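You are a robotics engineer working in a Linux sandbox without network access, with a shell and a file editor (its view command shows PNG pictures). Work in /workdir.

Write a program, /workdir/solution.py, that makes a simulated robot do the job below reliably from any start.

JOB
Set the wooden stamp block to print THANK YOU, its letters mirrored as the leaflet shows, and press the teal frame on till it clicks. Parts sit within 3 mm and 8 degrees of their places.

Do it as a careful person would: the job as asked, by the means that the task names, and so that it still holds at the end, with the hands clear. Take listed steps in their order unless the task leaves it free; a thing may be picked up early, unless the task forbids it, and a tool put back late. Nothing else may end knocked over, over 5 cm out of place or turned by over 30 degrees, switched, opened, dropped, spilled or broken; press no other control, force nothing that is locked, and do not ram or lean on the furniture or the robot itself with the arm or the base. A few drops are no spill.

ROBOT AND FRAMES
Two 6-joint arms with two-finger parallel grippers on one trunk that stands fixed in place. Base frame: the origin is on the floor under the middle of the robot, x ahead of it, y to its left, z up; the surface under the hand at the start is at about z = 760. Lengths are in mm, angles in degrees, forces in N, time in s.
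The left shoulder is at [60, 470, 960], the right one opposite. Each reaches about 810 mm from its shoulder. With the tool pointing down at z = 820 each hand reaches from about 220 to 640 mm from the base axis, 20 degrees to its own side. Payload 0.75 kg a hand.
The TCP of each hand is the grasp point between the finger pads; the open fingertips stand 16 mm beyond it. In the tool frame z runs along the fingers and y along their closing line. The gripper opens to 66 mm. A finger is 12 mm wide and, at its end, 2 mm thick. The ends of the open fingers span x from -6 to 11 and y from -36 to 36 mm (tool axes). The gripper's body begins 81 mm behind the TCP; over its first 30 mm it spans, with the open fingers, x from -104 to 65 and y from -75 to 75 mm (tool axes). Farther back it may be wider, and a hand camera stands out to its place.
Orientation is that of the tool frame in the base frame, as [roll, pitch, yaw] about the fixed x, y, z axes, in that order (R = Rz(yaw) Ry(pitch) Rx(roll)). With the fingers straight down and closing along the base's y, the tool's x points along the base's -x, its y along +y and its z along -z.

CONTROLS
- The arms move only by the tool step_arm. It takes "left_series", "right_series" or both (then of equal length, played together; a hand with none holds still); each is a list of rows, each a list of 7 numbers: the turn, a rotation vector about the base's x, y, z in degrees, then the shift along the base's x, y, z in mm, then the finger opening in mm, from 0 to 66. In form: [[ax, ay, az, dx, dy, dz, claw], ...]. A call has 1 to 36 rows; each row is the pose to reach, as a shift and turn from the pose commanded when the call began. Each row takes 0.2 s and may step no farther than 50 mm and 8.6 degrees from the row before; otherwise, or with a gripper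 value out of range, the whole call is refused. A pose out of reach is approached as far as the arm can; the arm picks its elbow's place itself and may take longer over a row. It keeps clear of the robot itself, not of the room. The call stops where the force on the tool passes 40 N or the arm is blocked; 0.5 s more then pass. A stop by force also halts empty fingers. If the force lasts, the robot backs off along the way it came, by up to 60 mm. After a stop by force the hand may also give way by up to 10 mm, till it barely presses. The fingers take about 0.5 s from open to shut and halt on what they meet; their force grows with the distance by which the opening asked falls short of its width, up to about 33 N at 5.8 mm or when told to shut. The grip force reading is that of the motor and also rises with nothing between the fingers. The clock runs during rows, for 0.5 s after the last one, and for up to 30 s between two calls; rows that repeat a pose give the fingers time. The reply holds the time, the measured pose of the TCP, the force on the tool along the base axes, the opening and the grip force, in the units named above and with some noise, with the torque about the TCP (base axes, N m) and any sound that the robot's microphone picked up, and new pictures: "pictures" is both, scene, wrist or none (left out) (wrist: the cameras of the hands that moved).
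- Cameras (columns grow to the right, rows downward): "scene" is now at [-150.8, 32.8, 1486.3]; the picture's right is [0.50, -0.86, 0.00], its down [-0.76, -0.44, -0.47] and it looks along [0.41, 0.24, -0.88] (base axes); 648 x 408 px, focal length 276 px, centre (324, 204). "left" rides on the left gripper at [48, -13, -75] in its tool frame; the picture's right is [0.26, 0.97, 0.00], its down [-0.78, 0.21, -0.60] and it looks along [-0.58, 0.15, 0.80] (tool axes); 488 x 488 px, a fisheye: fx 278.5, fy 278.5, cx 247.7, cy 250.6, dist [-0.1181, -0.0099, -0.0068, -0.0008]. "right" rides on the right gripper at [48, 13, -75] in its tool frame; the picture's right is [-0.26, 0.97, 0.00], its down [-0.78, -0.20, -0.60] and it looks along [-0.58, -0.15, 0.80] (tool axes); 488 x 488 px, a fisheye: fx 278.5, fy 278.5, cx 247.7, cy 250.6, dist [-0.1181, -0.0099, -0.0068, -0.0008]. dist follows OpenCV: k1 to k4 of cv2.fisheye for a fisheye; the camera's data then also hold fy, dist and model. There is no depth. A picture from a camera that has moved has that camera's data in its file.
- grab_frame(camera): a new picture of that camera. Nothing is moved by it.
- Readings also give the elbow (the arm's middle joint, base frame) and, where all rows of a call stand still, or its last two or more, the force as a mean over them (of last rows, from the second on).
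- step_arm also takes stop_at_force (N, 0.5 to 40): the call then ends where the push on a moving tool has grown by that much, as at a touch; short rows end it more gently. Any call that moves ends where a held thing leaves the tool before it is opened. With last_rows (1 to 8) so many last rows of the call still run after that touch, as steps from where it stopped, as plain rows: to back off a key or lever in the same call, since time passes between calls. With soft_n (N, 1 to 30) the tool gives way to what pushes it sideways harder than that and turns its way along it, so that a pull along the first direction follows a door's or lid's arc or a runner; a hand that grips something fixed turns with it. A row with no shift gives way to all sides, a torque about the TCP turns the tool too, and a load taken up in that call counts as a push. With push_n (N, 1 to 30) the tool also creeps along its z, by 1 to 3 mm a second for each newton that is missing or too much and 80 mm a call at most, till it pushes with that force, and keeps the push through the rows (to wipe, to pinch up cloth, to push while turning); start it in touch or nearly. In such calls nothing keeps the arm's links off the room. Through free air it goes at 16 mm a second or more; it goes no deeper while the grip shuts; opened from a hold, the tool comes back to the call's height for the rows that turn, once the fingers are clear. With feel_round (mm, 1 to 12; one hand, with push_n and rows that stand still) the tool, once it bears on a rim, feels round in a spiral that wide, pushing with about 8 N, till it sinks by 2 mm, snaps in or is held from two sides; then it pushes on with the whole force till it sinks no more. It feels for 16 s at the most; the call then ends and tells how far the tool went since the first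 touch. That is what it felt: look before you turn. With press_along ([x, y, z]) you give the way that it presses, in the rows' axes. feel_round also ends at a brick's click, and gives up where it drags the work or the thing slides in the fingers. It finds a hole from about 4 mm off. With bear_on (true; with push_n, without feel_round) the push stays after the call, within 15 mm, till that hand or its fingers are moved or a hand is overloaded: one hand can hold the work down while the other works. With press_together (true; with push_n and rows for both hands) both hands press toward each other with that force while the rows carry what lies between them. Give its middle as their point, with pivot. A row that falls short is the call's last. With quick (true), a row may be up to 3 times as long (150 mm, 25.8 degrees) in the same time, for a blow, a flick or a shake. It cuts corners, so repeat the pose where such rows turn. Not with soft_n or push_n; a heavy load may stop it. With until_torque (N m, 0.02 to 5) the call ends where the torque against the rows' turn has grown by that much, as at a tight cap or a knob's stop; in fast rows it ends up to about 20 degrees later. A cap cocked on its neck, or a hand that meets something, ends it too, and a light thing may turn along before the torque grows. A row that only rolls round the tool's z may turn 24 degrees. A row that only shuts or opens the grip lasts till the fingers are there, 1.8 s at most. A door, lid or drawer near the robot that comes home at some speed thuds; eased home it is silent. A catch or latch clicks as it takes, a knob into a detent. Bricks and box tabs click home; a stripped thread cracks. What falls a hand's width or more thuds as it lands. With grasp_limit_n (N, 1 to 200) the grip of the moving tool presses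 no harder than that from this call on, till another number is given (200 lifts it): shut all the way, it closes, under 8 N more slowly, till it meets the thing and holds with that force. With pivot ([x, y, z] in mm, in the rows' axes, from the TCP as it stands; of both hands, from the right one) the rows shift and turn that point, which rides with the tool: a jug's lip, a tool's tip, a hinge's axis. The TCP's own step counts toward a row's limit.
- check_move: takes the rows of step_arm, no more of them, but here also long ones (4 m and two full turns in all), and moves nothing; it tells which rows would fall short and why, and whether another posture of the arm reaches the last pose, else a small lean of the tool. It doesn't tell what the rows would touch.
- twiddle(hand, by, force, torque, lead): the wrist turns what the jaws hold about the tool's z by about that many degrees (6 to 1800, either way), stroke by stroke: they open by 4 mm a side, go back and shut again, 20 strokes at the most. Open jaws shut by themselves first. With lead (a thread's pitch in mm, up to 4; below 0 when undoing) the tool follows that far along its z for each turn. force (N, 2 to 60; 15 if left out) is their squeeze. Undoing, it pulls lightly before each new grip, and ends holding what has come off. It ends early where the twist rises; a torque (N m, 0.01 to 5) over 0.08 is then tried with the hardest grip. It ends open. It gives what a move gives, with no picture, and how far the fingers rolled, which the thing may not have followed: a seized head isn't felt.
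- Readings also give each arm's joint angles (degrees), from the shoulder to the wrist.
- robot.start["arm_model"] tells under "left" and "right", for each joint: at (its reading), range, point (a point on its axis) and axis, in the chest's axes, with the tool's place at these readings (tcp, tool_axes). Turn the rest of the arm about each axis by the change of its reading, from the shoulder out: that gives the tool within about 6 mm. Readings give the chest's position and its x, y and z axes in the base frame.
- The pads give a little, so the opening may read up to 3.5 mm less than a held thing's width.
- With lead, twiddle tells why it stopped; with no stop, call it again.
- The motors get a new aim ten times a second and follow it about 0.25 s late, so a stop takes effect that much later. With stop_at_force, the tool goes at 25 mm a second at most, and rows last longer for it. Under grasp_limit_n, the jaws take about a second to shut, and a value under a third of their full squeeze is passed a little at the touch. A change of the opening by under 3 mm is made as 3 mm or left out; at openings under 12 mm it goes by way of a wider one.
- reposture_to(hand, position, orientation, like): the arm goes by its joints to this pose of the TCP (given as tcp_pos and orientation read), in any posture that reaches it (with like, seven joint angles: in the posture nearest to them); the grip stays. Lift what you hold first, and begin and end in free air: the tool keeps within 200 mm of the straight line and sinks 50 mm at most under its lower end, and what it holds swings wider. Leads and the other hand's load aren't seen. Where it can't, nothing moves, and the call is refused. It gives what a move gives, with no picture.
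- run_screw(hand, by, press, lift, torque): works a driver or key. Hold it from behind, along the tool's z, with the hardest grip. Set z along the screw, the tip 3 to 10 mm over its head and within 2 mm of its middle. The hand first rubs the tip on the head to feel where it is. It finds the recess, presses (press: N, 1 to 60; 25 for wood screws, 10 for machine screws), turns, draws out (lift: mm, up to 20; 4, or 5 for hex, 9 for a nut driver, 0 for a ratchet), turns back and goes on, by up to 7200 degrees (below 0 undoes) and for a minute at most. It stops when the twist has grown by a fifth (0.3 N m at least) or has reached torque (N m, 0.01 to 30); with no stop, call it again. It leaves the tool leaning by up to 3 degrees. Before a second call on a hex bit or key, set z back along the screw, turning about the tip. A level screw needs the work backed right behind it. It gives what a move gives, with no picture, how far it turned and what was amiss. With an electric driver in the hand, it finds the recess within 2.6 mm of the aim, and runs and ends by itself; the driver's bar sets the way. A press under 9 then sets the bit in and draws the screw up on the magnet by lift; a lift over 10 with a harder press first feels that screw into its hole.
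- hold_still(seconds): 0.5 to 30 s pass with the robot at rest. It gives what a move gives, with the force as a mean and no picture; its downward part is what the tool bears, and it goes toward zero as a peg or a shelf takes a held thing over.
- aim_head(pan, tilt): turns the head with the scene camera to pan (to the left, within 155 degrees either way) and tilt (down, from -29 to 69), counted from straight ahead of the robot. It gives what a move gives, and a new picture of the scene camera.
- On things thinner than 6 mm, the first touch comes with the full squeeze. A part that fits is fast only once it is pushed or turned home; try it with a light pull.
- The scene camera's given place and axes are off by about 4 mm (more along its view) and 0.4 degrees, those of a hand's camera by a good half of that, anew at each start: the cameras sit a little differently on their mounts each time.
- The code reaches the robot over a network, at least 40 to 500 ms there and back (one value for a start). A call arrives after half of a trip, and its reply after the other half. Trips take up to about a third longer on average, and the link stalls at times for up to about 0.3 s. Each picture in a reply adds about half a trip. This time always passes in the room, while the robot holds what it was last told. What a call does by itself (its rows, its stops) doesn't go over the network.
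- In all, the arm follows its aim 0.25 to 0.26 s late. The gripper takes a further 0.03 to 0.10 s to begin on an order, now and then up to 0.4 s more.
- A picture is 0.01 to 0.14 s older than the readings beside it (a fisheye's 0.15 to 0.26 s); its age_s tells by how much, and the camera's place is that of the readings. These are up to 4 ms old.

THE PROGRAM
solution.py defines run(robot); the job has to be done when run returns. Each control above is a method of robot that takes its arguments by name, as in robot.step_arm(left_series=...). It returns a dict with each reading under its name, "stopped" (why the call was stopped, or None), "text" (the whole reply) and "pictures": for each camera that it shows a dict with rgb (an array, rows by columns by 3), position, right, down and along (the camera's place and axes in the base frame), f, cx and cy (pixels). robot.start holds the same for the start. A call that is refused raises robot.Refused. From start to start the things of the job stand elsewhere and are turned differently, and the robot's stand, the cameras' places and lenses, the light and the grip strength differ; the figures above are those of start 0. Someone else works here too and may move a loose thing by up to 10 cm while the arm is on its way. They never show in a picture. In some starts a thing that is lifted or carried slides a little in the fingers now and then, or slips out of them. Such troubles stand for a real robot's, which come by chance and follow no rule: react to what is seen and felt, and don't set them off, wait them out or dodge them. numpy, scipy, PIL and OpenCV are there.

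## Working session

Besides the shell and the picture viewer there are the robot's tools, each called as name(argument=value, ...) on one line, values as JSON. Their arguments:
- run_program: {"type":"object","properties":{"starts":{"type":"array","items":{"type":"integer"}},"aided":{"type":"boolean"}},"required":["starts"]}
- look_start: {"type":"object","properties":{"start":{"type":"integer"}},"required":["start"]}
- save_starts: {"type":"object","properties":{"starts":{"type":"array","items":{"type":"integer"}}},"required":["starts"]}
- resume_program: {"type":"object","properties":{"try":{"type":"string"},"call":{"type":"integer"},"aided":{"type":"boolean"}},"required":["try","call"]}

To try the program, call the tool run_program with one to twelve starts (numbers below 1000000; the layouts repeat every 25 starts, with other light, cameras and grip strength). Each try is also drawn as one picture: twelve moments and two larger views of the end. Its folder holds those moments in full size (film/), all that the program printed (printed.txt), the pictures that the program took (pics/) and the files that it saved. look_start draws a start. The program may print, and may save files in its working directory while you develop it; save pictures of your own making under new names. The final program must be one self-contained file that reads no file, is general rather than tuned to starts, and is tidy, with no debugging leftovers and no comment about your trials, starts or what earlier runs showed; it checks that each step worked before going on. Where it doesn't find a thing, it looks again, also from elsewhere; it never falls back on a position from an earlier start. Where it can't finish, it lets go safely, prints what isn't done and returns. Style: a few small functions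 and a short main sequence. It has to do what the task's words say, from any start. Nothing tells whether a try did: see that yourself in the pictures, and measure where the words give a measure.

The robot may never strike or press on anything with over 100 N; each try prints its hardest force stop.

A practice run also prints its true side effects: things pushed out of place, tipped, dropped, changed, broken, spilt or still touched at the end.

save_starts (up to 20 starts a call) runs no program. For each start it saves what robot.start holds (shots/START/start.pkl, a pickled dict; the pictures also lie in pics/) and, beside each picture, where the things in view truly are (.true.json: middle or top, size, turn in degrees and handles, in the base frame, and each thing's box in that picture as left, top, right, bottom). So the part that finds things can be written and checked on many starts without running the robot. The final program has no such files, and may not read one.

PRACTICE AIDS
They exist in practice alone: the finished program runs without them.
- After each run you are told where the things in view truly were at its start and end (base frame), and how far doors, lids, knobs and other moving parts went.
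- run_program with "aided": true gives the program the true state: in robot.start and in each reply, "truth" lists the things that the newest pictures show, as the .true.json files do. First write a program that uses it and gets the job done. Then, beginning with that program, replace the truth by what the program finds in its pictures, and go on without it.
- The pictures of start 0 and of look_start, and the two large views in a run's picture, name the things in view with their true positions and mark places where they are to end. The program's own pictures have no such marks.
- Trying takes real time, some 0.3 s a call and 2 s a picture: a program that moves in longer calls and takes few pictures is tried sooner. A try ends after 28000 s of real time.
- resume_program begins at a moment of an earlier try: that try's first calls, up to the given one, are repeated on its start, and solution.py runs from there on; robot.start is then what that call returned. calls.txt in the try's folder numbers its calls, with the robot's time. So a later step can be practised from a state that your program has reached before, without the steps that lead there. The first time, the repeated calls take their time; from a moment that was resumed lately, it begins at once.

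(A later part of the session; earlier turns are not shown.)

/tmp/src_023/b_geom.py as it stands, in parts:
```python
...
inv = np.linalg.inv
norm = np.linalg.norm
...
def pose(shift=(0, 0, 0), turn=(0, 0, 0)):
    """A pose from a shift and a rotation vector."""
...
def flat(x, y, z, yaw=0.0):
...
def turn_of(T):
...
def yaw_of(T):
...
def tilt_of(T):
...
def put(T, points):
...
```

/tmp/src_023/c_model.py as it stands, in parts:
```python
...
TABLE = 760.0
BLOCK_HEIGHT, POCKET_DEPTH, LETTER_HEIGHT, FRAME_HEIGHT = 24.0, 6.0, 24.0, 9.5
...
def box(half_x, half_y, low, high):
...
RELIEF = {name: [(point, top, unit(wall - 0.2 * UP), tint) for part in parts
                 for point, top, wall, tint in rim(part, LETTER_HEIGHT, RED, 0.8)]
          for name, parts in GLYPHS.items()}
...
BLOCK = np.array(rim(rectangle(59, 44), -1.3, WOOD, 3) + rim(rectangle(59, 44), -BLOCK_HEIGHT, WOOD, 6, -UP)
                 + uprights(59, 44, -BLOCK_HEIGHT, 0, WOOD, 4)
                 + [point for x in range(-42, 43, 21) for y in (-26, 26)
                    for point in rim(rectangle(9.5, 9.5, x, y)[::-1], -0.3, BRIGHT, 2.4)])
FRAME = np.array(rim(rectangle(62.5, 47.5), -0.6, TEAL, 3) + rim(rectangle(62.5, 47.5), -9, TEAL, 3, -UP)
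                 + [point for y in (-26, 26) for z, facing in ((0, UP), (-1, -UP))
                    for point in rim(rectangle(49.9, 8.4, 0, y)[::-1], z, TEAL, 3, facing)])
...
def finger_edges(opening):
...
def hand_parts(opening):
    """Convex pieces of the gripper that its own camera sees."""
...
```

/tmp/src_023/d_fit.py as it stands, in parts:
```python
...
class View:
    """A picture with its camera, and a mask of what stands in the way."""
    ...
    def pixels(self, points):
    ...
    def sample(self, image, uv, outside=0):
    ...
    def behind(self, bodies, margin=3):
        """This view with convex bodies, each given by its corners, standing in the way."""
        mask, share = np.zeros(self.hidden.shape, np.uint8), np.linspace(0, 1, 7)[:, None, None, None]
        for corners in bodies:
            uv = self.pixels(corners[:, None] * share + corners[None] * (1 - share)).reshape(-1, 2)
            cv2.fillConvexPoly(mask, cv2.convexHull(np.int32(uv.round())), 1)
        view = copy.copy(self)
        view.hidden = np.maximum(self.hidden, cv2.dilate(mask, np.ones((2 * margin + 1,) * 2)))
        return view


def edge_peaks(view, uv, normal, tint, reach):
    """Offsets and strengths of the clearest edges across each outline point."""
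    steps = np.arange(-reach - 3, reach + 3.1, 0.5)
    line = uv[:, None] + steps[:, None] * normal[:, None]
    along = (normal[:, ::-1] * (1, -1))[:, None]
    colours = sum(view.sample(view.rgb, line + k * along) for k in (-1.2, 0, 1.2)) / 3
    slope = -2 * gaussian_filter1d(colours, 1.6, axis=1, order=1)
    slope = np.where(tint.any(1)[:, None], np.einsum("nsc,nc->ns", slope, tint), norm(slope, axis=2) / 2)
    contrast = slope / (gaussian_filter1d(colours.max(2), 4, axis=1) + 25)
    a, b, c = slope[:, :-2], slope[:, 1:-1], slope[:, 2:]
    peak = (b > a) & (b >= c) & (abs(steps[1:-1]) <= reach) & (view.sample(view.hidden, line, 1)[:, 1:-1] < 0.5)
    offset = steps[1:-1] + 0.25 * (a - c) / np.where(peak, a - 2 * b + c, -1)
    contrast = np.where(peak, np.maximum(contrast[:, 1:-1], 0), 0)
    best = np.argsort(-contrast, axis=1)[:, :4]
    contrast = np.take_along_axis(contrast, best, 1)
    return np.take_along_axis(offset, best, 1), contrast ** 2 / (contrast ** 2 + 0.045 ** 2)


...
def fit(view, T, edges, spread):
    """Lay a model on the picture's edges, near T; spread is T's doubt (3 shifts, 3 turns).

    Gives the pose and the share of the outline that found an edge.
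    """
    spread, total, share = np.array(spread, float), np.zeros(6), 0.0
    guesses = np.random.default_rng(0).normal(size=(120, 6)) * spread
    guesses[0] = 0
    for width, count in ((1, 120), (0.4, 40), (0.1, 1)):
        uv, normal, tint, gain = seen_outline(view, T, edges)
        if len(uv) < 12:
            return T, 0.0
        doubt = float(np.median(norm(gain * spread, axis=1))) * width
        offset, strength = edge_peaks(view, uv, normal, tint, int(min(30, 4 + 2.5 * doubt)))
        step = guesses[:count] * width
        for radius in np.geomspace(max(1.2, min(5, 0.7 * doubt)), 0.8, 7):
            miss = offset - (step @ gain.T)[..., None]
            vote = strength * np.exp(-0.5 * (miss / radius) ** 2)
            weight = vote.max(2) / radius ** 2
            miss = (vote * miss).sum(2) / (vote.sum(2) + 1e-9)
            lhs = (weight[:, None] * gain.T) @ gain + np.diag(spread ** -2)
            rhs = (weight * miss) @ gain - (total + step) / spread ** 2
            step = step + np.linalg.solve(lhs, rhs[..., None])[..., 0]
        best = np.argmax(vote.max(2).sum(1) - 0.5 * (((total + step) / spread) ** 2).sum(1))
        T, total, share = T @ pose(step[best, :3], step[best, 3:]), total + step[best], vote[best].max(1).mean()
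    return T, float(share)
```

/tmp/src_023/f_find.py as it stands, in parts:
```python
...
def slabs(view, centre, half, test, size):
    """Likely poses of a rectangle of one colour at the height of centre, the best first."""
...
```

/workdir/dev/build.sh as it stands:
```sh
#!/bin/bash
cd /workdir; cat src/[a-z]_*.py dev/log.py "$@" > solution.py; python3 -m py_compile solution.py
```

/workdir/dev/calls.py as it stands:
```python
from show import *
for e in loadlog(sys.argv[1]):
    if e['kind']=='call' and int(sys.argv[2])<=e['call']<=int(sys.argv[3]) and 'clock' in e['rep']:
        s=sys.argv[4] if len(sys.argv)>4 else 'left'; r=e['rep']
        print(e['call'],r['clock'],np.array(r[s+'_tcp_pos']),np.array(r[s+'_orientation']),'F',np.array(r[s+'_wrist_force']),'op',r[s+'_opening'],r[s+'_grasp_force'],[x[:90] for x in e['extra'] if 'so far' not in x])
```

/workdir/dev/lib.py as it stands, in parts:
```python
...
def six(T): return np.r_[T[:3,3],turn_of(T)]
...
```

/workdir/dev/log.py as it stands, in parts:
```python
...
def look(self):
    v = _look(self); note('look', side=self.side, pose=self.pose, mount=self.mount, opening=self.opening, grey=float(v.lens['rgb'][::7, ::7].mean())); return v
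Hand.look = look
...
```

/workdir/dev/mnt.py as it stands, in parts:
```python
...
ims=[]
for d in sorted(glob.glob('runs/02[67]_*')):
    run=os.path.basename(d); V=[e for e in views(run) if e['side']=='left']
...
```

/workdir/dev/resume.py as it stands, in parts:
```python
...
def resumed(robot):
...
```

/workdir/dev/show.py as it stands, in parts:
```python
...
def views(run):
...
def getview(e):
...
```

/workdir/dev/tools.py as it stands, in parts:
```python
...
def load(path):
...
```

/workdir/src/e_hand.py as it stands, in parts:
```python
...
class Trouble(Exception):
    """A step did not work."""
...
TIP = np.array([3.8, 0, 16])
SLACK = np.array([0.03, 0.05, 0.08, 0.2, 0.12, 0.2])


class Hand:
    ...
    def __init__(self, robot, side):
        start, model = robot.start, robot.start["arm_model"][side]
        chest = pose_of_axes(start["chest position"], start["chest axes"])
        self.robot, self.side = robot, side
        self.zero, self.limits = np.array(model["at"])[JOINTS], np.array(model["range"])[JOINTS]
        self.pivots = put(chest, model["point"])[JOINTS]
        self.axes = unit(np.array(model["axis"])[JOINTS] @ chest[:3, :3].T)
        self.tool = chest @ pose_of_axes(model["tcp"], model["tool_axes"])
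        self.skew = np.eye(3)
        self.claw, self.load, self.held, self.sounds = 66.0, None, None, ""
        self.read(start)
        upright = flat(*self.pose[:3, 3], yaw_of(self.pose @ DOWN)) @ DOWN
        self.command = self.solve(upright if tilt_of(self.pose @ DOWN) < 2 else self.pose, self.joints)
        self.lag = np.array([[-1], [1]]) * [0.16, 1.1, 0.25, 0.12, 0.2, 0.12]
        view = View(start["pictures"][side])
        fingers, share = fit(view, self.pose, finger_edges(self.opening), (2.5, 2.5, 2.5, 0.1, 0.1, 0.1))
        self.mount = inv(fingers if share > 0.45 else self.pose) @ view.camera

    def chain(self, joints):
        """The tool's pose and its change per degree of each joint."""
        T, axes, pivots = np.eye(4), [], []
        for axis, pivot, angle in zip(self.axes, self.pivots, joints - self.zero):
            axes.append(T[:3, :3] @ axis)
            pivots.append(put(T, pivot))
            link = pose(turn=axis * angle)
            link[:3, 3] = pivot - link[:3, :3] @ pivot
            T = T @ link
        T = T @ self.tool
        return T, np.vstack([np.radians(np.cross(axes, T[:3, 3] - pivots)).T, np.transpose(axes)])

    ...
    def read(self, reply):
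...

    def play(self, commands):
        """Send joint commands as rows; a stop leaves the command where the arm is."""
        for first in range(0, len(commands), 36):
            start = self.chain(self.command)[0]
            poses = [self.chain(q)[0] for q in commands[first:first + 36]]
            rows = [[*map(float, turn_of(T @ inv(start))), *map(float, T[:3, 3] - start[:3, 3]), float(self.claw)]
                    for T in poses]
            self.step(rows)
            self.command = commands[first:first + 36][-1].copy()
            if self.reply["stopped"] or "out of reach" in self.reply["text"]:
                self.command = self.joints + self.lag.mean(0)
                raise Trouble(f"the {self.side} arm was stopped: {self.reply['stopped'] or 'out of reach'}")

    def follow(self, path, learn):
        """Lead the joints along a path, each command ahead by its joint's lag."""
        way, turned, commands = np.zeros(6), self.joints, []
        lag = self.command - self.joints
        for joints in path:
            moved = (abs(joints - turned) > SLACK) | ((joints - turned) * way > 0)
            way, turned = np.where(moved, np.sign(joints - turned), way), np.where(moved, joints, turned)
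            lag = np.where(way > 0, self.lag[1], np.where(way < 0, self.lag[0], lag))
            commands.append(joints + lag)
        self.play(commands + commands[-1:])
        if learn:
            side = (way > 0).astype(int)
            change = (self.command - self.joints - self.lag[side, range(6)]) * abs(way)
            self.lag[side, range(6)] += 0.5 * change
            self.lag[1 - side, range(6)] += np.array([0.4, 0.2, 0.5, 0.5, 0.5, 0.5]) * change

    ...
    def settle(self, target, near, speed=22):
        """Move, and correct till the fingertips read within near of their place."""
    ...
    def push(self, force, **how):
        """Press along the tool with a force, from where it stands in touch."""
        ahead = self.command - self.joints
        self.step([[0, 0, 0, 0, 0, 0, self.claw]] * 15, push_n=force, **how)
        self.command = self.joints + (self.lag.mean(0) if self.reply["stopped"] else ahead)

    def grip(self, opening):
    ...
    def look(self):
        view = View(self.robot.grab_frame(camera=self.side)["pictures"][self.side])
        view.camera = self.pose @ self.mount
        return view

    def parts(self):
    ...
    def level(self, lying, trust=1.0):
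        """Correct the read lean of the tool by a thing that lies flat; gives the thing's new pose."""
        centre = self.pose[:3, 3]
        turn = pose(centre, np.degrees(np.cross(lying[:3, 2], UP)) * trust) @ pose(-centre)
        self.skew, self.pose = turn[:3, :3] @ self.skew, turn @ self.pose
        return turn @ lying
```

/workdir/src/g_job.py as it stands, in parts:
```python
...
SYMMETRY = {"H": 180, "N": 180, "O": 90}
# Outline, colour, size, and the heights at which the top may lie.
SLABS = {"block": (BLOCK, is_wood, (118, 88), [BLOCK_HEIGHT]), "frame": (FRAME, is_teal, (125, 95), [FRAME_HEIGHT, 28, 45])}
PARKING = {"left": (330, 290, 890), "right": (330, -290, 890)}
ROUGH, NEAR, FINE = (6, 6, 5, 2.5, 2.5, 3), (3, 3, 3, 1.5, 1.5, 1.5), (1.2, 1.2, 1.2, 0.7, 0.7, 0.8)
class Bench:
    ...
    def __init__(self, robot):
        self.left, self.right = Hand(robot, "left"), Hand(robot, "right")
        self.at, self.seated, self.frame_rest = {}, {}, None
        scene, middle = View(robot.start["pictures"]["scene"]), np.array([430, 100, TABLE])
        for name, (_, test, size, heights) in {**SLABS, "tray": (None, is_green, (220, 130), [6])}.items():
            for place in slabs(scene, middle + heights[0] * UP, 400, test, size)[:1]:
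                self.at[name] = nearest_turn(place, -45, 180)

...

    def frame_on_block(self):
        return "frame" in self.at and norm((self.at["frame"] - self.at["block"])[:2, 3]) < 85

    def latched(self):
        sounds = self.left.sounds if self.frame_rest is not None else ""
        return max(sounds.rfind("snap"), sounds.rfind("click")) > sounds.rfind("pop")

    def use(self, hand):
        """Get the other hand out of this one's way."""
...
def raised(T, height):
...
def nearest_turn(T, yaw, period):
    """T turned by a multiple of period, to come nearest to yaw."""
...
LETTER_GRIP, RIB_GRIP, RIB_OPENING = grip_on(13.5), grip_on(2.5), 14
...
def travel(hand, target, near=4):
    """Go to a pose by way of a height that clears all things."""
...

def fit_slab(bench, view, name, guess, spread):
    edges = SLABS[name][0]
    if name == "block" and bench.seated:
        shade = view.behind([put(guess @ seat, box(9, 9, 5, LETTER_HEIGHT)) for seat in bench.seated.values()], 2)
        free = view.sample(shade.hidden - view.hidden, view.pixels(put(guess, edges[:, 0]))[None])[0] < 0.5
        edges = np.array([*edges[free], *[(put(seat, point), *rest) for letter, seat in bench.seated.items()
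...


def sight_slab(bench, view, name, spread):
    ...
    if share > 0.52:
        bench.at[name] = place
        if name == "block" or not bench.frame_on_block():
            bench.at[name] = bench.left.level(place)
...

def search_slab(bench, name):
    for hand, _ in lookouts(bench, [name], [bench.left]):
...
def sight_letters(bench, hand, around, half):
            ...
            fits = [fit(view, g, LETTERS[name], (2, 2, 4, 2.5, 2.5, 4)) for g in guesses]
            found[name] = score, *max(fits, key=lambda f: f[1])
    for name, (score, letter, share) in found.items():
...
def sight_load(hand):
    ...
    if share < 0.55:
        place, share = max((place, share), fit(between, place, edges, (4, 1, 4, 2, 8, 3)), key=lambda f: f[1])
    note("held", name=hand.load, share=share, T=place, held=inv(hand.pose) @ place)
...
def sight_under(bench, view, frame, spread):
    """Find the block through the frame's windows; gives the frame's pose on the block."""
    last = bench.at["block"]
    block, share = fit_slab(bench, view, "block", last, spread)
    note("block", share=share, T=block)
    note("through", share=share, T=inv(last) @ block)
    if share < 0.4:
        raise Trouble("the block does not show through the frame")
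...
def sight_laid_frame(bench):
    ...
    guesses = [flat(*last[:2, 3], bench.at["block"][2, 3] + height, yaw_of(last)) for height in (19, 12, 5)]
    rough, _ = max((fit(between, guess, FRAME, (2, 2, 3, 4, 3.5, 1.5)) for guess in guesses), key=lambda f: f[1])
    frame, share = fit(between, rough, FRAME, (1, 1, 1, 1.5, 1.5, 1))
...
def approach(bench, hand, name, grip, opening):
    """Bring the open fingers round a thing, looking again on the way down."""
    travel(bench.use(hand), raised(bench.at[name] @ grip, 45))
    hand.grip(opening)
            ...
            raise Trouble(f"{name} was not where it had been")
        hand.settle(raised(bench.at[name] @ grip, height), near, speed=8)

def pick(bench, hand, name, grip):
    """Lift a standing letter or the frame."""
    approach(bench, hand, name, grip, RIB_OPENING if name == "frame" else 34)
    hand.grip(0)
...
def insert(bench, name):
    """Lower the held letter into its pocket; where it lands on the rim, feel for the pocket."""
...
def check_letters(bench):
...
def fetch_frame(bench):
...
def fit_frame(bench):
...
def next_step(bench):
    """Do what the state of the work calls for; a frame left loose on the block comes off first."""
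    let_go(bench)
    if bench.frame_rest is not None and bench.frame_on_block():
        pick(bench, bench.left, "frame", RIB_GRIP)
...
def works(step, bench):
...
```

```bash
cd /workdir; python3 - <<'E'
import sys; sys.path.insert(0,'/workdir/dev')
from show import *
np.set_printoptions(formatter={'float':lambda x:f'{x:5.2f}'})
for d in sorted(glob.glob('runs/027_*')):
    L=pickle.load(open(d+'/log.pkl','rb'))
    P=[(e['call'],'S' if e['rep']['stopped'] else '-') for e in L if e['kind']=='call' and any('first touch' in x for x in e['extra'])]
    first=P[0][0] if P else 1e9
    F=[e for e in L if e['kind']=='follow' and e['side']=='left']
    g=np.array([e['lag'].mean(0) for e in F if e['call']<first]); h=np.array([e['lag'].mean(0) for e in F if e['call']>first] or [np.zeros(6)])
    sk=[]; 
    for i,e in enumerate(L):
        if e['kind']=='look' and e['side']=='left':
            r=next((f['rep'] for f in L[i::-1] if f['kind']=='call' and f['name']=='step_arm' and 'left_orientation' in f['rep']),None)
            R=Rotation.from_euler('xyz',r['left_orientation'],degrees=True).as_matrix(); T=np.eye(4); T[:3,:3]=e['pose'][:3,:3]@R.T; sk.append(tilt_of(T))
    print(d[-3:],np.median(g,0),np.median(h[-40:],0),'skew %.1f %.1f'%(np.median(sk),max(sk)),''.join(p[1] for p in P))
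E
```

```text
118 [ 0.10 -0.56 -0.52 -0.37 -0.49  0.27] [-0.12 -1.02 -0.19 -0.75 -0.48  0.01] skew 2.1 2.8 -
119 [ 0.12 -0.18 -0.53 -0.35 -0.79  0.16] [-0.40 -1.66 -1.99 -2.21 -0.96  1.07] skew 0.9 1.7 SSS-SSS
120 [ 0.08 -0.72 -0.24 -0.10 -0.61  0.11] [-0.75 -0.82 -0.98  0.19 -0.11  0.31] skew 2.1 2.9 -S-
121 [ 0.28 -0.45 -0.37 -0.55 -0.82  0.33] [ 1.18 -0.80 -0.88 -1.53 -0.72  1.94] skew 3.3 4.1 S-S
122 [ 0.12 -0.51 -0.66 -0.18 -0.44  0.12] [ 0.09 -0.76 -1.38 -0.21  0.09  0.07] skew 2.0 3.1 S
124 [ 0.21 -0.76  0.02 -0.32 -1.32  0.22] [ 0.00  0.00  0.00  0.00  0.00  0.00] skew 2.8 3.8 
200 [ 0.22 -0.72  0.05 -0.63 -1.17  0.51] [ 0.44 -0.51 -0.56 -1.13 -1.66  0.41] skew 1.7 2.2 -
201 [ 0.13 -0.63  0.18 -0.38 -1.10  0.29] [ 0.38 -0.50 -0.82  0.30 -0.70  0.23] skew 2.9 3.8 -
202 [ 0.11 -0.57  0.14 -0.35 -1.05  0.20] [-0.16 -0.27 -1.83  0.38 -1.82 -0.61] skew 0.6 2.0 -S-
203 [ 0.24 -0.51  0.01 -0.49 -1.03  0.30] [ 0.20 -0.81 -0.09 -0.22 -1.02  0.20] skew 1.8 2.7 S
204 [ 0.00 -0.54 -0.58  0.04 -0.29  0.07] [ 0.00  0.00  0.00  0.00  0.00  0.00] skew 2.0 2.5 
205 [ 0.11 -0.64 -0.39 -0.24 -0.60  0.18] [ 0.23  1.82 -4.59 -1.34  2.30  2.12] skew 4.5 23.0 --
```

```bash
cd /workdir; cp -r src /workdir/dev/src_027; python3 - <<'E'
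p='src/e_hand.py'; s=open(p).read()
def rep(a,b):
    global s
    assert s.count(a)==1,(a,s.count(a)); s=s.replace(a,b)
rep('''SLACK = np.array([0.03, 0.05, 0.08, 0.2, 0.12, 0.2])
''','''# For each joint: a turn too small to count, and the first guesses of its sag and friction.
SLACK = np.array([0.03, 0.05, 0.08, 0.2, 0.12, 0.2])
SAG = np.array([0, -0.55, -0.25, 0, -0.8, 0])
FRICTION = np.array([0.16, 1.15, 0.25, 0.12, 0.2, 0.12])
''')
rep(s[s.index("        self.lag = np.array([[-1], [1]])"):s.index("    def chain(self")],'''        self.lag = np.array([SAG - FRICTION, SAG + FRICTION])
        self.given_mount = inv(self.pose) @ View(start["pictures"][side]).camera
        self.mount, self.eyes = self.given_mount.copy(), []

''')
rep(s[s.index("    def play(self"):s.index("    def follow(self")],'''    def rebase(self, ahead=0):
        """Take the robot's command to lie this far ahead of the joints."""
        self.command, self.lag = self.joints + ahead, self.lag + SAG - self.lag.mean(0)

    def play(self, commands):
        """Send joint commands as rows, with more rows between them where a step is too long."""
        steps = []
        for last, command in zip([self.command, *commands], commands):
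            step = inv(self.chain(last)[0]) @ self.chain(command)[0]
            steps += [*np.linspace(last, command, 2 + int(max(norm(step[:3, 3]) / 45, norm(turn_of(step)) / 8)))[1:]]
        while steps:
            part, steps = steps[:36], steps[36:]
            start, *poses = [self.chain(joints)[0] for joints in [self.command, *part]]
            self.step([np.r_[turn_of(T @ inv(start)), (T - start)[:3, 3], self.claw].tolist() for T in poses])
            self.command = part[-1]
            if self.reply["stopped"] or "out of reach" in self.reply["text"]:
                self.rebase()
                raise Trouble(f"the {self.side} arm was stopped: {self.reply['stopped'] or 'out of reach'}")

''')
rep('''        ahead = self.command - self.joints
''','''        ahead = self.command - self.joints + SAG - self.lag.mean(0)
''')
rep('''        self.command = self.joints + (self.lag.mean(0) if self.reply["stopped"] else ahead)
''','''        self.rebase(0 if self.reply["stopped"] else ahead)
''')
rep('''        view.camera = self.pose @ self.mount
        return view
''','''        if not self.load and self.opening > 25 and len(self.eyes) < 15:
            self.place_camera(view)
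        view.camera = self.pose @ self.mount
        return view

    def place_camera(self, view):
        """Measure where the camera sits on the hand, by the empty fingers in its picture."""
        view.camera = self.given_mount
        fingers, share = fit(view, np.eye(4), finger_edges(self.opening), (2.5, 2.5, 2.5, 0.1, 0.1, 0.1))
        if share > 0.72:
            self.eyes.append(put(inv(fingers), self.given_mount[:3, 3]))
            self.mount[:3, 3] = np.median(self.eyes, axis=0)
''')
rep('''        centre = self.pose[:3, 3]
        turn =''','''        if tilt_of(lying) > 9:
            return lying
        centre = self.pose[:3, 3]
        turn =''')
open(p,'w').write(s)

p='src/g_job.py'; s=open(p).read()
rep(s[s.index("    def frame_on_block(self)"):s.index("    def latched(self)")],'''    def frame_astray(self):
        """Whether the frame lies away from where it was first taken."""
        return self.frame_rest is not None and norm((self.at["frame"] - self.frame_rest)[:3, 3]) > 30

''')
rep('''not bench.frame_on_block():''','''not bench.frame_astray():''')
rep('''    if bench.frame_rest is not None and bench.frame_on_block():''','''    if bench.frame_astray():''')
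rep("a frame left loose on the block comes off first","a frame that has gone astray is put back first")
rep("travel(bench.use(hand), raised(bench.at[name] @ grip, 45))","travel(bench.use(hand), bench.at[name] @ raised(grip, 45))")
rep("hand.settle(raised(bench.at[name] @ grip, height), near, speed=8)","hand.settle(bench.at[name] @ raised(grip, height), near, speed=8)")
rep('''RIB_OPENING if name == "frame" else 34''','''20 if name == "frame" else 34''')
open(p,'w').write(s)
E
sed -i 's/mount=self.mount, opening/mount=self.mount.copy(), opening/' dev/log.py
dev/build.sh
cat > dev/tilt.py <<'E'
import sys; sys.path.insert(0,'/workdir/dev')
from show import *
V={e['call']:e for e in views('027_start205')}
for c in (377,380,383,386,389,391,398):
    e=V[c]; v=getview(e).behind([put(e['pose'],p) for p in hand_parts(e['opening'])])
    print(c)
    for h in (9.5,28,45):
        for g in slabs(v,np.array([420,230,TABLE+h]),220,is_teal,(125,95)):
            g=nearest_turn(g,-45,180); t=time.time()
            T,s=fit(v,g,FRAME,ROUGH); T2,s2=fit(v,g,FRAME,(8,8,8,10,10,4)); T3,s3=fit(v,T2,FRAME,(8,8,8,6,6,4))
            print('  ',h,six(g)[[0,1,5]],'%.2f'%s,six(T2),'%.2f'%s2,six(T3),'%.2f'%s3,'%.2fs'%(time.time()-t))
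E
python3 dev/tilt.py
```

```text
377
   9.5 [425.0 241.0 -15.0] 0.26 [421.9 236.8 747.9 -20.5   6.9 -15.4] 0.34 [421.5 236.7 747.5 -20.7   5.5 -15.2] 0.33 0.14s
   28 [428.0 247.0 -15.0] 0.29 [437.7 245.6 786.4  -5.4  13.9 -18.6] 0.21 [436.7 245.3 785.1  -3.7  15.6 -19.4] 0.30 0.13s
380
   9.5 [455.0 217.0 -105.0] 0.19 [448.6 205.7 753.5  -5.3 -33.7 -98.4] 0.39 [448.4 205.0 753.8  -5.2 -33.8 -98.3] 0.39 0.11s
   9.5 [413.0 250.0 -100.0] 0.20 [425.8 273.8 739.8 -21.8 -12.5 -104.1] 0.38 [426.1 274.5 739.4 -22.1 -12.5 -104.2] 0.38 0.14s
383
   9.5 [425.0 208.0 -15.0] 0.26 [427.9 219.1 767.4 -21.4   5.0 -15.6] 0.38 [428.0 219.2 767.4 -21.5   5.1 -15.6] 0.38 0.14s
   28 [425.0 226.0 -15.0] 0.29 [427.9 219.1 767.5 -21.4   5.1 -15.6] 0.38 [428.0 219.2 767.4 -21.5   5.1 -15.6] 0.38 0.14s
   45 [434.0 253.0 -105.0] 0.91 [436.4 262.9 795.4 -21.4 -13.7 -104.2] 0.92 [436.4 262.9 795.4 -21.5 -13.7 -104.2] 0.92 0.14s
386
   9.5 [452.0 211.0 -105.0] 0.20 [452.9 217.1 757.9 -22.3 -12.4 -104.3] 0.31 [452.9 217.1 757.9 -22.4 -12.4 -104.3] 0.31 0.12s
   9.5 [407.0 235.0 -100.0] 0.21 [410.7 227.8 758.4 -21.4 -13.5 -104.1] 0.31 [410.7 227.8 758.4 -21.5 -13.4 -104.1] 0.31 0.13s
   28 [431.0 220.0 -20.0] 0.20 [431.0 225.4 773.5 -21.4   5.0 -15.3] 0.32 [431.0 225.4 773.5 -21.4   4.9 -15.3] 0.32 0.12s
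   45 [431.0 253.0 -95.0] 0.82 [435.4 255.4 799.1 -21.2 -14.0 -104.0] 0.82 [435.4 255.4 799.1 -21.3 -14.0 -104.0] 0.82 0.13s
389
   9.5 [425.0 208.0 -15.0] 0.25 [427.6 218.1 767.7 -21.5   4.9 -15.6] 0.36 [427.6 218.2 767.7 -21.5   4.9 -15.6] 0.36 0.14s
   9.5 [461.0 250.0 -105.0] 0.21 [464.5 259.5 754.0 -37.5   7.8 -106.8] 0.30 [464.6 259.7 730.6 -22.8  -2.9 -103.6] 0.27 0.13s
   28 [431.0 223.0 -15.0] 0.24 [427.6 218.2 767.7 -21.5   5.0 -15.6] 0.36 [427.6 218.2 767.7 -21.5   4.9 -15.6] 0.36 0.14s
   45 [434.0 253.0 -105.0] 0.91 [436.8 263.0 795.6 -21.5 -13.8 -104.3] 0.91 [436.8 263.0 795.6 -21.5 -13.8 -104.3] 0.91 0.14s
391
   9.5 [452.0 211.0 -105.0] 0.18 [452.8 217.0 757.1 -21.9 -12.8 -104.3] 0.32 [452.7 217.0 757.1 -21.9 -12.9 -104.3] 0.32 0.12s
   9.5 [404.0 226.0 -100.0] 0.25 [410.5 228.6 758.0 -20.9 -14.2 -104.0] 0.31 [410.5 228.7 758.0 -20.8 -14.4 -104.0] 0.31 0.13s
   28 [431.0 220.0 -20.0] 0.19 [431.1 225.7 773.2 -21.5   4.9 -15.5] 0.31 [431.1 225.7 773.2 -21.5   4.9 -15.5] 0.31 0.13s
   45 [431.0 250.0 -95.0] 0.81 [435.8 254.9 799.1 -21.2 -13.9 -104.1] 0.81 [435.8 255.0 799.1 -21.2 -13.9 -104.1] 0.81 0.13s
398
   9.5 [428.0 211.0 -15.0] 0.26 [428.9 219.4 765.8 -20.8   4.9 -15.0] 0.37 [428.9 219.4 765.8 -20.9   4.9 -15.1] 0.37 0.14s
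   28 [431.0 226.0 -15.0] 0.28 [428.9 219.4 765.9 -20.8   5.0 -15.1] 0.37 [428.9 219.4 765.8 -20.9   4.9 -15.1] 0.37 0.14s
   45 [434.0 256.0 -105.0] 0.91 [437.0 263.1 795.0 -20.6 -13.3 -103.8] 0.91 [437.0 263.1 795.0 -20.6 -13.3 -103.8] 0.91 0.14s
```

```bash
cd /workdir; python3 - <<'E'
p='src/g_job.py'; s=open(p).read()
def rep(a,b):
    global s
    assert s.count(a)==1,(a,s.count(a)); s=s.replace(a,b)
rep(s[s.index("# Outline, colour, size, and"):s.index("PARKING =")],'''# Colour, size, and the heights at which the top may lie.
SLABS = {"block": (is_wood, (118, 88), [BLOCK_HEIGHT]), "frame": (is_teal, (125, 95), [FRAME_HEIGHT, 28, 45, 60]),
         "tray": (is_green, (220, 130), [6])}
''')
rep('''        for name, (_, test, size, heights) in {**SLABS, "tray": (None, is_green, (220, 130), [6])}.items():''',
'''        for name, (test, size, heights) in SLABS.items():''')
rep(s[s.index("def fit_slab("):s.index("def search_slab(")],'''def fit_block(bench, view, guess, spread):
    """Fit the block together with the letters that are set in it."""
    shade = view.behind([put(guess @ seat, box(9, 9, 5, LETTER_HEIGHT)) for seat in bench.seated.values()], 2)
    free = view.sample(shade.hidden - view.hidden, view.pixels(put(guess, BLOCK[:, 0]))[None])[0] < 0.5
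    letters = [(put(seat, point), *rest) for name, seat in bench.seated.items() for point, *rest in RELIEF[name][::2]]
    return fit(view, guess, np.array([*BLOCK[free], *letters]), spread)


def by_colour(view, name, near, yaw=-45):
    """Guesses at the pose of the block or the frame."""
    test, size, heights = SLABS[name]
    return [nearest_turn(guess, yaw, 180) for height in heights
            for guess in slabs(view, np.r_[near[:2, 3], TABLE + height], 220, test, size)]


def sight_slab(bench, view, name, spread):
    """Find the block or the frame in the left hand's view, near its last place or else by its colour."""
    last = bench.at.get(name, flat(*view.camera[:2, 3], TABLE, -45))
    if name == "block":
        place, share = fit_block(bench, view, last, spread)
        guesses = by_colour(view, name, last, yaw_of(last) if bench.seated else -45) if share < 0.62 else []
        place, share = best([(place, share)] + [fit_block(bench, view, guess, ROUGH) for guess in guesses])
    else:
        place, share = best(fit(view, guess, FRAME, ROUGH) for guess in [last, *by_colour(view, name, last)])
        for shift in (30, -30, 15, -15, 8, -8):
            place, share = best([(place, share), fit(view, place @ pose((shift, 0, 0)), FRAME, ROUGH)])
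    note(name, share=share, T=place)
    if share < (0.52 if name == "block" else 0.62):
        return False
    bench.at[name] = place
    if name == "block" or not bench.frame_astray():
        bench.at[name] = bench.left.level(place)
        view.camera = bench.left.pose @ bench.left.mount
    return True


''')
rep('''*max(fits, key=lambda f: f[1])''','''*best(fits)''')
rep('''max((place, share), fit(between, place, edges, (4, 1, 4, 2, 8, 3)), key=lambda f: f[1])''','''best([(place, share), fit(between, place, edges, (4, 1, 4, 2, 8, 3))])''')
rep('''max((fit(between, guess, FRAME, (2, 2, 3, 4, 3.5, 1.5)) for guess in guesses), key=lambda f: f[1])''','''best(fit(between, guess, FRAME, (2, 2, 3, 4, 3.5, 1.5)) for guess in guesses)''')
rep('''    last = bench.at["block"]
    block, share = fit_slab(bench, view, "block", last, spread)
    note("block", share=share, T=block)
    note("through", share=share, T=inv(last) @ block)
''','''    block, share = fit_block(bench, view, bench.at["block"], spread)
    note("block", share=share, T=block)
    note("through", share=share, T=inv(bench.at["block"]) @ block)
''')
open(p,'w').write(s)
p='src/d_fit.py'; s=open(p).read()
rep("        best = np.argsort(","        best = np.argsort(") if False else None
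s=s.replace('''    best = np.argsort(-contrast, axis=1)[:, :4]
    contrast = np.take_along_axis(contrast, best, 1)
    return np.take_along_axis(offset, best, 1),''','''    order = np.argsort(-contrast, axis=1)[:, :4]
    contrast = np.take_along_axis(contrast, order, 1)
    return np.take_along_axis(offset, order, 1),''')
rep('''        best = np.argmax(vote''','''        k = np.argmax(vote''')
rep('''T @ pose(step[best, :3], step[best, 3:]), total + step[best], vote[best].max(1).mean()''','''T @ pose(step[k, :3], step[k, 3:]), total + step[k], vote[k].max(1).mean()''')
s=s.rstrip('\n')+'''


def best(fits):
    return max(fits, key=lambda pose_and_share: pose_and_share[1])
'''
open(p,'w').write(s)
p='src/d_fit.py'; s=open(p).read()
rep('''        for corners in bodies:
''','''        for corners in bodies:
''')
E
grep -n "fit_slab" src/* dev/*.py | head
cat > dev/tilt.py <<'E'
import sys; sys.path.insert(0,'/workdir/dev')
from show import *
import lib
out=[]
def note(k,**d): out.append(d)
lib.note=note
class B:
    def frame_astray(s): return True
V={e['call']:e for e in views('027_start205')}
for c in (377,380,383,386,389,391,398):
    e=V[c]; v=getview(e).behind([put(e['pose'],p) for p in hand_parts(e['opening'])])
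    for last in (flat(410,200,830,-110),flat(440,290,830,-100)):
        b=B(); b.at={'frame':last}; t=time.time(); sight_slab(b,v,'frame',ROUGH); print(c,six(out[-1]['T']),'%.2f %.1fs'%(out[-1]['share'],time.time()-t))
S=[(round(e['share'],2),d[-3:],e['call']) for d in glob.glob('runs/02[67]_*') for e in pickle.load(open(d+'/log.pkl','rb')) if e['kind']=='frame' and d[-3:]!='205']
print(sorted(S)[:14])
E
python3 dev/tilt.py
```

```text
377 [428.8 267.7 791.2 -21.9 -11.9 -104.0] 0.88 0.5s
377 [428.8 267.7 791.2 -21.9 -11.9 -104.0] 0.88 0.6s
380 [425.8 273.8 739.8 -21.3 -12.4 -104.1] 0.35 0.6s
380 [425.8 273.8 739.8 -21.3 -12.4 -104.1] 0.35 0.6s
383 [436.4 262.9 795.4 -21.4 -13.7 -104.2] 0.92 0.7s
383 [436.4 262.9 795.4 -21.4 -13.7 -104.2] 0.92 0.7s
386 [437.7 263.9 795.5 -21.3 -14.0 -104.0] 0.83 0.7s
386 [437.7 263.9 795.5 -21.3 -14.0 -104.0] 0.83 0.7s
389 [436.8 263.0 795.6 -21.5 -13.8 -104.3] 0.91 0.7s
389 [436.8 263.0 795.6 -21.5 -13.8 -104.3] 0.91 0.7s
391 [438.2 263.9 795.4 -21.3 -13.9 -104.2] 0.83 0.7s
391 [438.2 263.9 795.4 -21.3 -13.9 -104.2] 0.83 0.7s
398 [437.0 263.1 795.0 -20.6 -13.3 -103.8] 0.91 0.7s
398 [437.0 263.1 795.0 -20.6 -13.3 -103.8] 0.91 0.7s
[(0.59, '112', 541), (0.6, '112', 492), (0.6, '112', 494), (0.61, '112', 496), (0.61, '112', 539), (0.62, '112', 498), (0.62, '112', 537), (0.63, '114', 405), (0.66, '112', 490), (0.66, '118', 391), (0.66, '124', 399), (0.67, '204', 466), (0.68, '113', 420), (0.68, '121', 412)]
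```

```bash
cd /workdir; cat > dev/x5.py <<'E'
f = lambda v: ' '.join(f'{x:.0f}' for x in v)
def _run(robot):
    bench = resumed(robot); hand = bench.left
    for off in DROPS:
        check_letters(bench); fetch_frame(bench)
        travel(hand, bench.at["block"] @ flat(off[0], off[1], 48, off[2]) @ inv(hand.held))
        hand.grip(20); hand.grip(0)
        print('drop', off, CALLS[0])
        for k in range(6):
            works(let_go, bench)
            if not bench.frame_astray() and k: break
            try: pick(bench, hand, "frame", RIB_GRIP); T = inv(bench.at["block"]) @ bench.at["frame"]; print('  picked', CALLS[0], f(T[:3, 3]), '|', f(turn_of(T)), 'tilt', round(tilt_of(T)))
            except Trouble as t: print('  ', CALLS[0], t)
    check_letters(bench); fit_frame(bench); print(bench.latched())
E
echo 'DROPS=[(0,70,0),(-90,10,20),(30,50,45),(0,-50,10),(-60,-60,-30),(0,100,0)]' > /tmp/d.py; dev/build.sh dev/resume.py /tmp/d.py dev/x5.py; python3 - <<'E'
import sys; sys.path.insert(0,'/workdir/dev')
from show import *
S=[]
for d in glob.glob('runs/02[67]_*'):
    L=pickle.load(open(d+'/log.pkl','rb')); th={e['call'] for e in L if e['kind']=='through'}
    S+=[(round(e['share'],2),d[-3:],e['call']) for e in L if e['kind']=='frame' and d[-3:]!='205' and e['call'] not in th]
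print(sorted(S)[:10])
E
```

```text
[(0.69, '112', 502), (0.69, '112', 505), (0.7, '204', 419), (0.73, '204', 417), (0.75, '114', 410), (0.77, '112', 433), (0.77, '114', 408), (0.81, '112', 431), (0.81, '204', 446), (0.82, '108', 402)]
```

resume_program(try="019_start23", call=357)

```text
start 23: the program ran to its end; ended at 780 s after 58 calls; force stops 0; side effects: none; picture: runs/028_start23/film.png
truly, at the start (base frame, mm): wooden stamp block middle [445.0, 86.0, 772.0], turned -106.0 degrees; letter a block middle [474.0, -73.0, 776.0], turned -94.0 degrees; letter h block middle [471.0, -121.0, 776.0], turned -94.0 degrees; letter k block middle [468.0, -169.0, 776.0], turned -94.0 degrees; letter n block middle [465.0, -217.0, 776.0], turned -94.0 degrees; letter o block middle [425.0, -70.0, 776.0], turned -94.0 degrees; letter t block middle [421.0, -118.0, 776.0], turned -94.0 degrees; letter u block middle [418.0, -166.0, 776.0], turned -94.0 degrees; letter y block middle [415.0, -214.0, 776.0], turned -94.0 degrees; teal keeper frame middle [457.0, 252.0, 772.0], turned 111.0 degrees; green type tray middle [445.0, -144.0, 765.0], turned -94.0 degrees; scalloped lunch box front wall middle [363.0, -552.0, 913.0], turned to 71.9 degrees (shut 0.0, open 90.0); scalloped lunch box right front flap middle [272.0, -587.0, 899.0], turned to 82.6 degrees (shut 0.0, open 90.0)
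truly, at the end (base frame, mm): wooden stamp block middle [451.0, 88.0, 772.0], turned -105.0 degrees; letter a block middle [476.0, 81.0, 790.0], turned -105.0 degrees; letter h block middle [471.0, 61.0, 790.0], turned -105.0 degrees; letter k block middle [487.0, 122.0, 790.0], turned -105.0 degrees; letter n block middle [482.0, 101.0, 790.0], turned -105.0 degrees; letter o block middle [426.0, 95.0, 790.0], turned -105.0 degrees; letter t block middle [465.0, 40.0, 790.0], turned -105.0 degrees; letter u block middle [431.0, 115.0, 790.0], turned -105.0 degrees; letter y block middle [421.0, 74.0, 790.0], turned -105.0 degrees; teal keeper frame middle [515.0, 79.0, 791.0], turned 76.0 degrees; green type tray middle [445.0, -143.0, 765.0], turned -94.0 degrees; scalloped lunch box front wall middle [363.0, -552.0, 913.0], turned to 71.9 degrees (shut 0.0, open 90.0); scalloped lunch box right front flap middle [272.0, -587.0, 899.0], turned to 82.6 degrees (shut 0.0, open 90.0); scalloped lunch box left front flap middle [457.0, -579.0, 900.0], turned to 82.5 degrees (shut 0.0, open 90.0); scalloped lunch box middle [365.0, -603.0, 820.0], turned -178.0 degrees; scalloped lunch box right wall middle [265.0, -629.0, 845.0], turned to 69.4 degrees (shut 0.0, open 90.0)
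truly, parts that move: scalloped lunch box front wall turns from 0 (shut) to 90 (open) degrees: 71.9 at the start, 71.9 to 71.9 on the way, 71.9 at the end; scalloped lunch box right front flap turns from 0 (shut) to 90 (open) degrees: 82.6 at the start, 82.6 to 82.6 on the way, 82.6 at the end; scalloped lunch box left front flap turns from 0 (shut) to 90 (open) degrees: 82.5 at the start, 82.5 to 82.5 on the way, 82.5 at the end; scalloped lunch box right wall turns from 0 (shut) to 90 (open) degrees: 69.4 at the start, 69.4 to 69.4 on the way, 69.4 at the end; scalloped lunch box left wall turns from 0 (shut) to 90 (open) degrees: 69 at the start, 69 to 69 on the way, 69 at the end
drop (0, 70, 0) 21
Mishap: a place is out of the left arm's reach.
   35 frame was not where it had been
   35 a place is out of the left arm's reach
   35 a place is out of the left arm's reach
   35 a place is out of the left arm's reach
   35 a place is out of the left arm's reach
   35 a place is out of the left arm's reach
Traceback (most recent call last):
  File "solution.py", line 1110, in run
    try: _run(Spy(robot))
         ~~~~^^^^^^^^^^^^
  File "solution.py", line 1137, in _run
    check_letters(bench); fetch_frame(bench)
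    ~~~~~~~~~~~~~^^^^^^^
  File "solution.py", line 956, in check_letters
    search_slab(bench, "block")
    ~~~~~~~~~~~^^^^^^^^^^^^^^^^
  File "solution.py", line 715, in search_slab
    raise Trouble(f"the {name} is nowhere to be seen")
<run_path>.Trouble: the block is nowhere to be seen

cpu 8
```

```bash
cd /workdir; python3 dev/show.py 028_start23 trouble,frame,block,extra 0 40 | cut -c1-150; python3 dev/calls.py 028_start23 19 36 left | cut -c1-120; python3 - <<'E'
import sys; sys.path.insert(0,'/workdir/dev')
from show import *
print([e['call'] for e in views('028_start23')])
E
```

```text
3 block share=0.75 T=[447.6  81.8 784.2  -0.1   0.0 -101.3]
5 block share=0.77 T=[449.2  82.1 784.7   0.2  -0.1 -101.3]
8 frame share=0.88 T=[456.5 248.7 772.1   2.0  -1.6 -65.4]
10 frame share=0.84 T=[454.8 247.6 772.2  -0.2  -0.2 -65.3]
22 trouble text=a place is out of the left arm's reach
26 frame share=0.39 T=[509.1  71.4 786.7   0.8  -1.8 -101.2]
29 frame share=0.36 T=[729.7  59.9 820.7  -6.6   4.6 -91.4]
31 frame share=0.36 T=[726.7  59.8 827.4  -2.2   0.4 -90.6]
33 frame share=0.37 T=[671.6  54.5 826.4   7.2  -4.3 -84.7]
35 frame share=0.75 T=[518.8  77.2 791.1 -21.4  25.3 -98.1]
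38 block share=0.39 T=[444.0  80.7 783.9  -2.3   1.0 -101.4]
40 block share=0.41 T=[445.7  82.4 783.7  -2.1   0.8 -101.3]
19 701.6 [514.8  66.5 841.6] [177.1   0.4  78.6] F [-16.9  14.3  -0.2] op 3.9 29.7 []
20 703.1 [513.3  68.0 829.7] [177.8   0.0  78.6] F [ 14.3 -13.3  -0.4] op 19.9 0.0 []
21 704.9 [513.8  68.0 832.5] [177.7   0.0  78.6] F [-12.6  10.7  -1.6] op 0.0 23.1 []
22 706.6 [513.0  68.4 828.2] [177.9  -0.1  78.6] F [ 15.1 -14.8  -0.5] op 10.0 0.0 []
23 708.2 [510.8  70.3 867.7] [176.9   0.4  78.7] F [ -0.6   1.6  -7.4] op 10.0 0.0 []
24 709.4 [511.8  69.2 873.6] [176.3   0.8  78.6] F [  3.8  -3.9  -5.1] op 10.0 0.1 []
25 710.9 [512.2  68.4 877.6] [176.0   1.0  78.6] F [ -4.5   5.6  -6.3] op 20.1 0.2 []
27 719.2 [431.0 146.2 905.4] [-175.3   5.5 -179.9] F [ 15.2 -13.2  -1.0] op 20.1 0.1 []
28 720.9 [429.9 146.8 905.0] [-175.1   5.6 -179.9] F [ 14.6 -13.3  -0.8] op 65.6 0.0 []
30 723.1 [429.5 141.5 913.6] [-175.6   4.9 -179.8] F [-14.7  12.5  -2.1] op 65.6 0.0 []
32 726.2 [383.2  92.1 909.9] [-176.9   4.4 -179.8] F [-11.7  14.4  -2.9] op 65.6 0.0 []
34 730.3 [479.4 221.1 907.2] [-177.5   4.0 -179.7] F [-14.1   8.4  -0.7] op 65.6 0.2 []
36 737.8 [440.1  54.5 860.8] [177.1  -1.5  79.3] F [-12.9  15.0   0.3] op 65.6 0.0 []
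[3, 5, 8, 10, 26, 29, 31, 33, 35, 38, 40, 42, 44, 46, 48, 50, 52, 54, 56, 58]
```

```bash
cd /workdir; FIT=1 python3 dev/pics.py 028_start23 26,29,33,35 2 0,0,488,488,1
```

```text
(no output)
```

View /tmp/a.png

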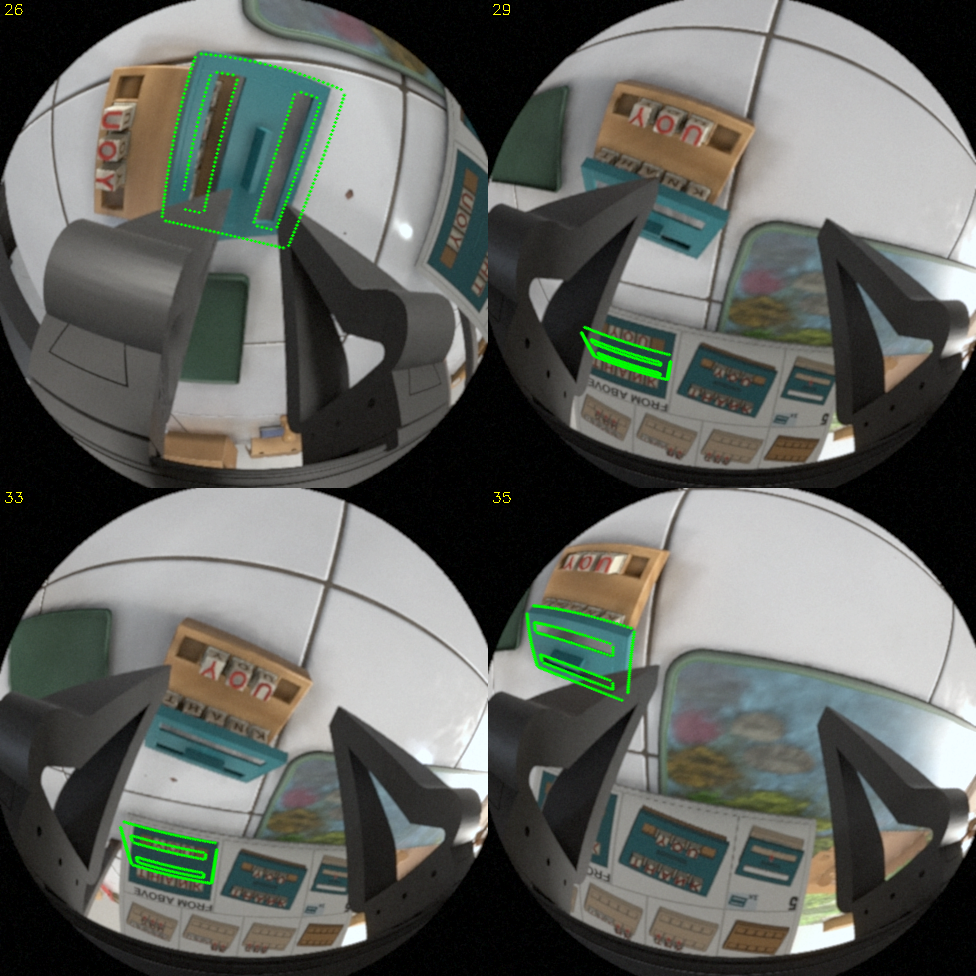

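```bash
cd /workdir; python3 - <<'E'
p='src/g_job.py'; s=open(p).read()
def rep(a,b):
    global s
    assert s.count(a)==1,(a,s.count(a)); s=s.replace(a,b)
rep(s[s.index("def sight_slab("):s.index("    note(name, share=share, T=place)\n    if share < (0.52")],'''def find_block(bench, view, last, spread):
    place, share = fit_block(bench, view, last, spread)
    guesses = by_colour(view, "block", last, yaw_of(last) if bench.seated else -45) if share < 0.62 else []
    return best([(place, share)] + [fit_block(bench, view, guess, ROUGH) for guess in guesses])


def find_frame(view, last):
    """Fit the frame lying flat, or else leaning on the block."""
    guesses = [last, *by_colour(view, "frame", last)]
    place, share = best(fit(view, guess, FRAME, ROUGH) for guess in guesses)
    for guess, turn in product(guesses[:5] if share < 0.7 else [], ((28, 0, 0), (-28, 0, 0), (0, 20, 0), (0, -20, 0))):
        leaning = flat(*guess[:2, 3], TABLE + 33, yaw_of(guess)) @ pose(turn=turn)
        place, share = best([(place, share), fit(view, leaning, FRAME, (8, 8, 5, 5, 5, 4))])
    for shift in (30, -30, 15, -15, 8, -8):
        place, share = best([(place, share), fit(view, place @ pose((shift, 0, 0)), FRAME, ROUGH)])
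    return place, share


def sight_slab(bench, view, name, spread):
    """Find the block or the frame in the left hand's view, near its last place or else by its colour."""
    last = bench.at.get(name, flat(*view.camera[:2, 3], TABLE, -45))
    place, share = find_block(bench, view, last, spread) if name == "block" else find_frame(view, last)
''')
open(p,'w').write(s)
E
cat > dev/tilt.py <<'E'
import sys; sys.path.insert(0,'/workdir/dev')
from show import *
for run,cs,lasts in (('027_start205',(377,380,383,386,389,391,398),(flat(410,200,830,-110),flat(440,290,830,-100))),('028_start23',(26,29,31,33,35),(flat(513,68,812,-101),flat(530,90,830,-90)))):
  V={e['call']:e for e in views(run)}
  for c in cs:
    e=V[c]; v=getview(e).behind([put(e['pose'],p) for p in hand_parts(e['opening'])])
    for last in lasts:
        t=time.time(); T,s=find_frame(v,last); print(c,six(T),'%.2f %.1fs'%(s,time.time()-t),end='   ')
    print()
E
python3 dev/tilt.py
```

```text
377 [428.8 267.7 791.2 -21.9 -11.9 -104.0] 0.88 1.1s   377 [428.8 267.7 791.2 -21.9 -11.9 -104.0] 0.88 1.2s   
380 [422.8 236.4 770.9 -39.1   9.9 -106.7] 0.41 1.0s   380 [436.7 261.1 795.8 -21.1 -13.8 -103.9] 0.85 1.0s   
383 [436.4 262.9 795.4 -21.4 -13.7 -104.2] 0.92 0.6s   383 [436.4 262.9 795.4 -21.4 -13.7 -104.2] 0.92 0.7s   
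386 [437.7 263.9 795.5 -21.3 -14.0 -104.0] 0.83 0.7s   386 [437.7 263.9 795.5 -21.3 -14.0 -104.0] 0.83 0.7s   
389 [436.8 263.0 795.6 -21.5 -13.8 -104.3] 0.91 0.7s   389 [436.8 263.0 795.6 -21.5 -13.8 -104.3] 0.91 0.7s   
391 [438.2 263.9 795.4 -21.3 -13.9 -104.2] 0.83 0.6s   391 [438.2 263.9 795.4 -21.3 -13.9 -104.2] 0.83 0.7s   
398 [437.0 263.1 795.0 -20.6 -13.3 -103.8] 0.91 0.7s   398 [437.0 263.1 795.0 -20.6 -13.3 -103.8] 0.91 0.7s   
26 [512.0  70.7 790.8 -22.0  24.8 -98.8] 0.86 1.0s   26 [512.0  70.6 790.7 -21.9  24.8 -98.8] 0.86 1.2s   
29 [512.9  76.6 788.4 -22.4  24.6 -98.8] 0.79 0.7s   29 [512.9  76.6 788.4 -22.4  24.6 -98.7] 0.79 1.2s   
31 [512.4  76.6 787.7 -22.5  24.5 -98.9] 0.79 0.7s   31 [512.5  76.6 787.7 -22.5  24.5 -98.8] 0.79 1.1s   
33 [505.1  77.5 788.4 -23.1  25.0 -98.9] 0.73 1.3s   33 [505.4  77.6 788.1 -23.1  25.0 -99.0] 0.73 1.5s   
35 [518.9  77.2 791.1 -21.1  25.2 -98.0] 0.76 1.1s   35 [519.1  77.0 790.8 -20.9  25.0 -98.0] 0.76 1.0s   
```

```bash
cd /workdir; echo 'DROPS=[(-60,-8,10),(-80,-10,20),(-100,-15,30),(-45,-5,5),(-85,0,90),(0,-65,0)]' > /tmp/d.py; dev/build.sh dev/resume.py /tmp/d.py dev/x5.py
```

```text
(no output)
```

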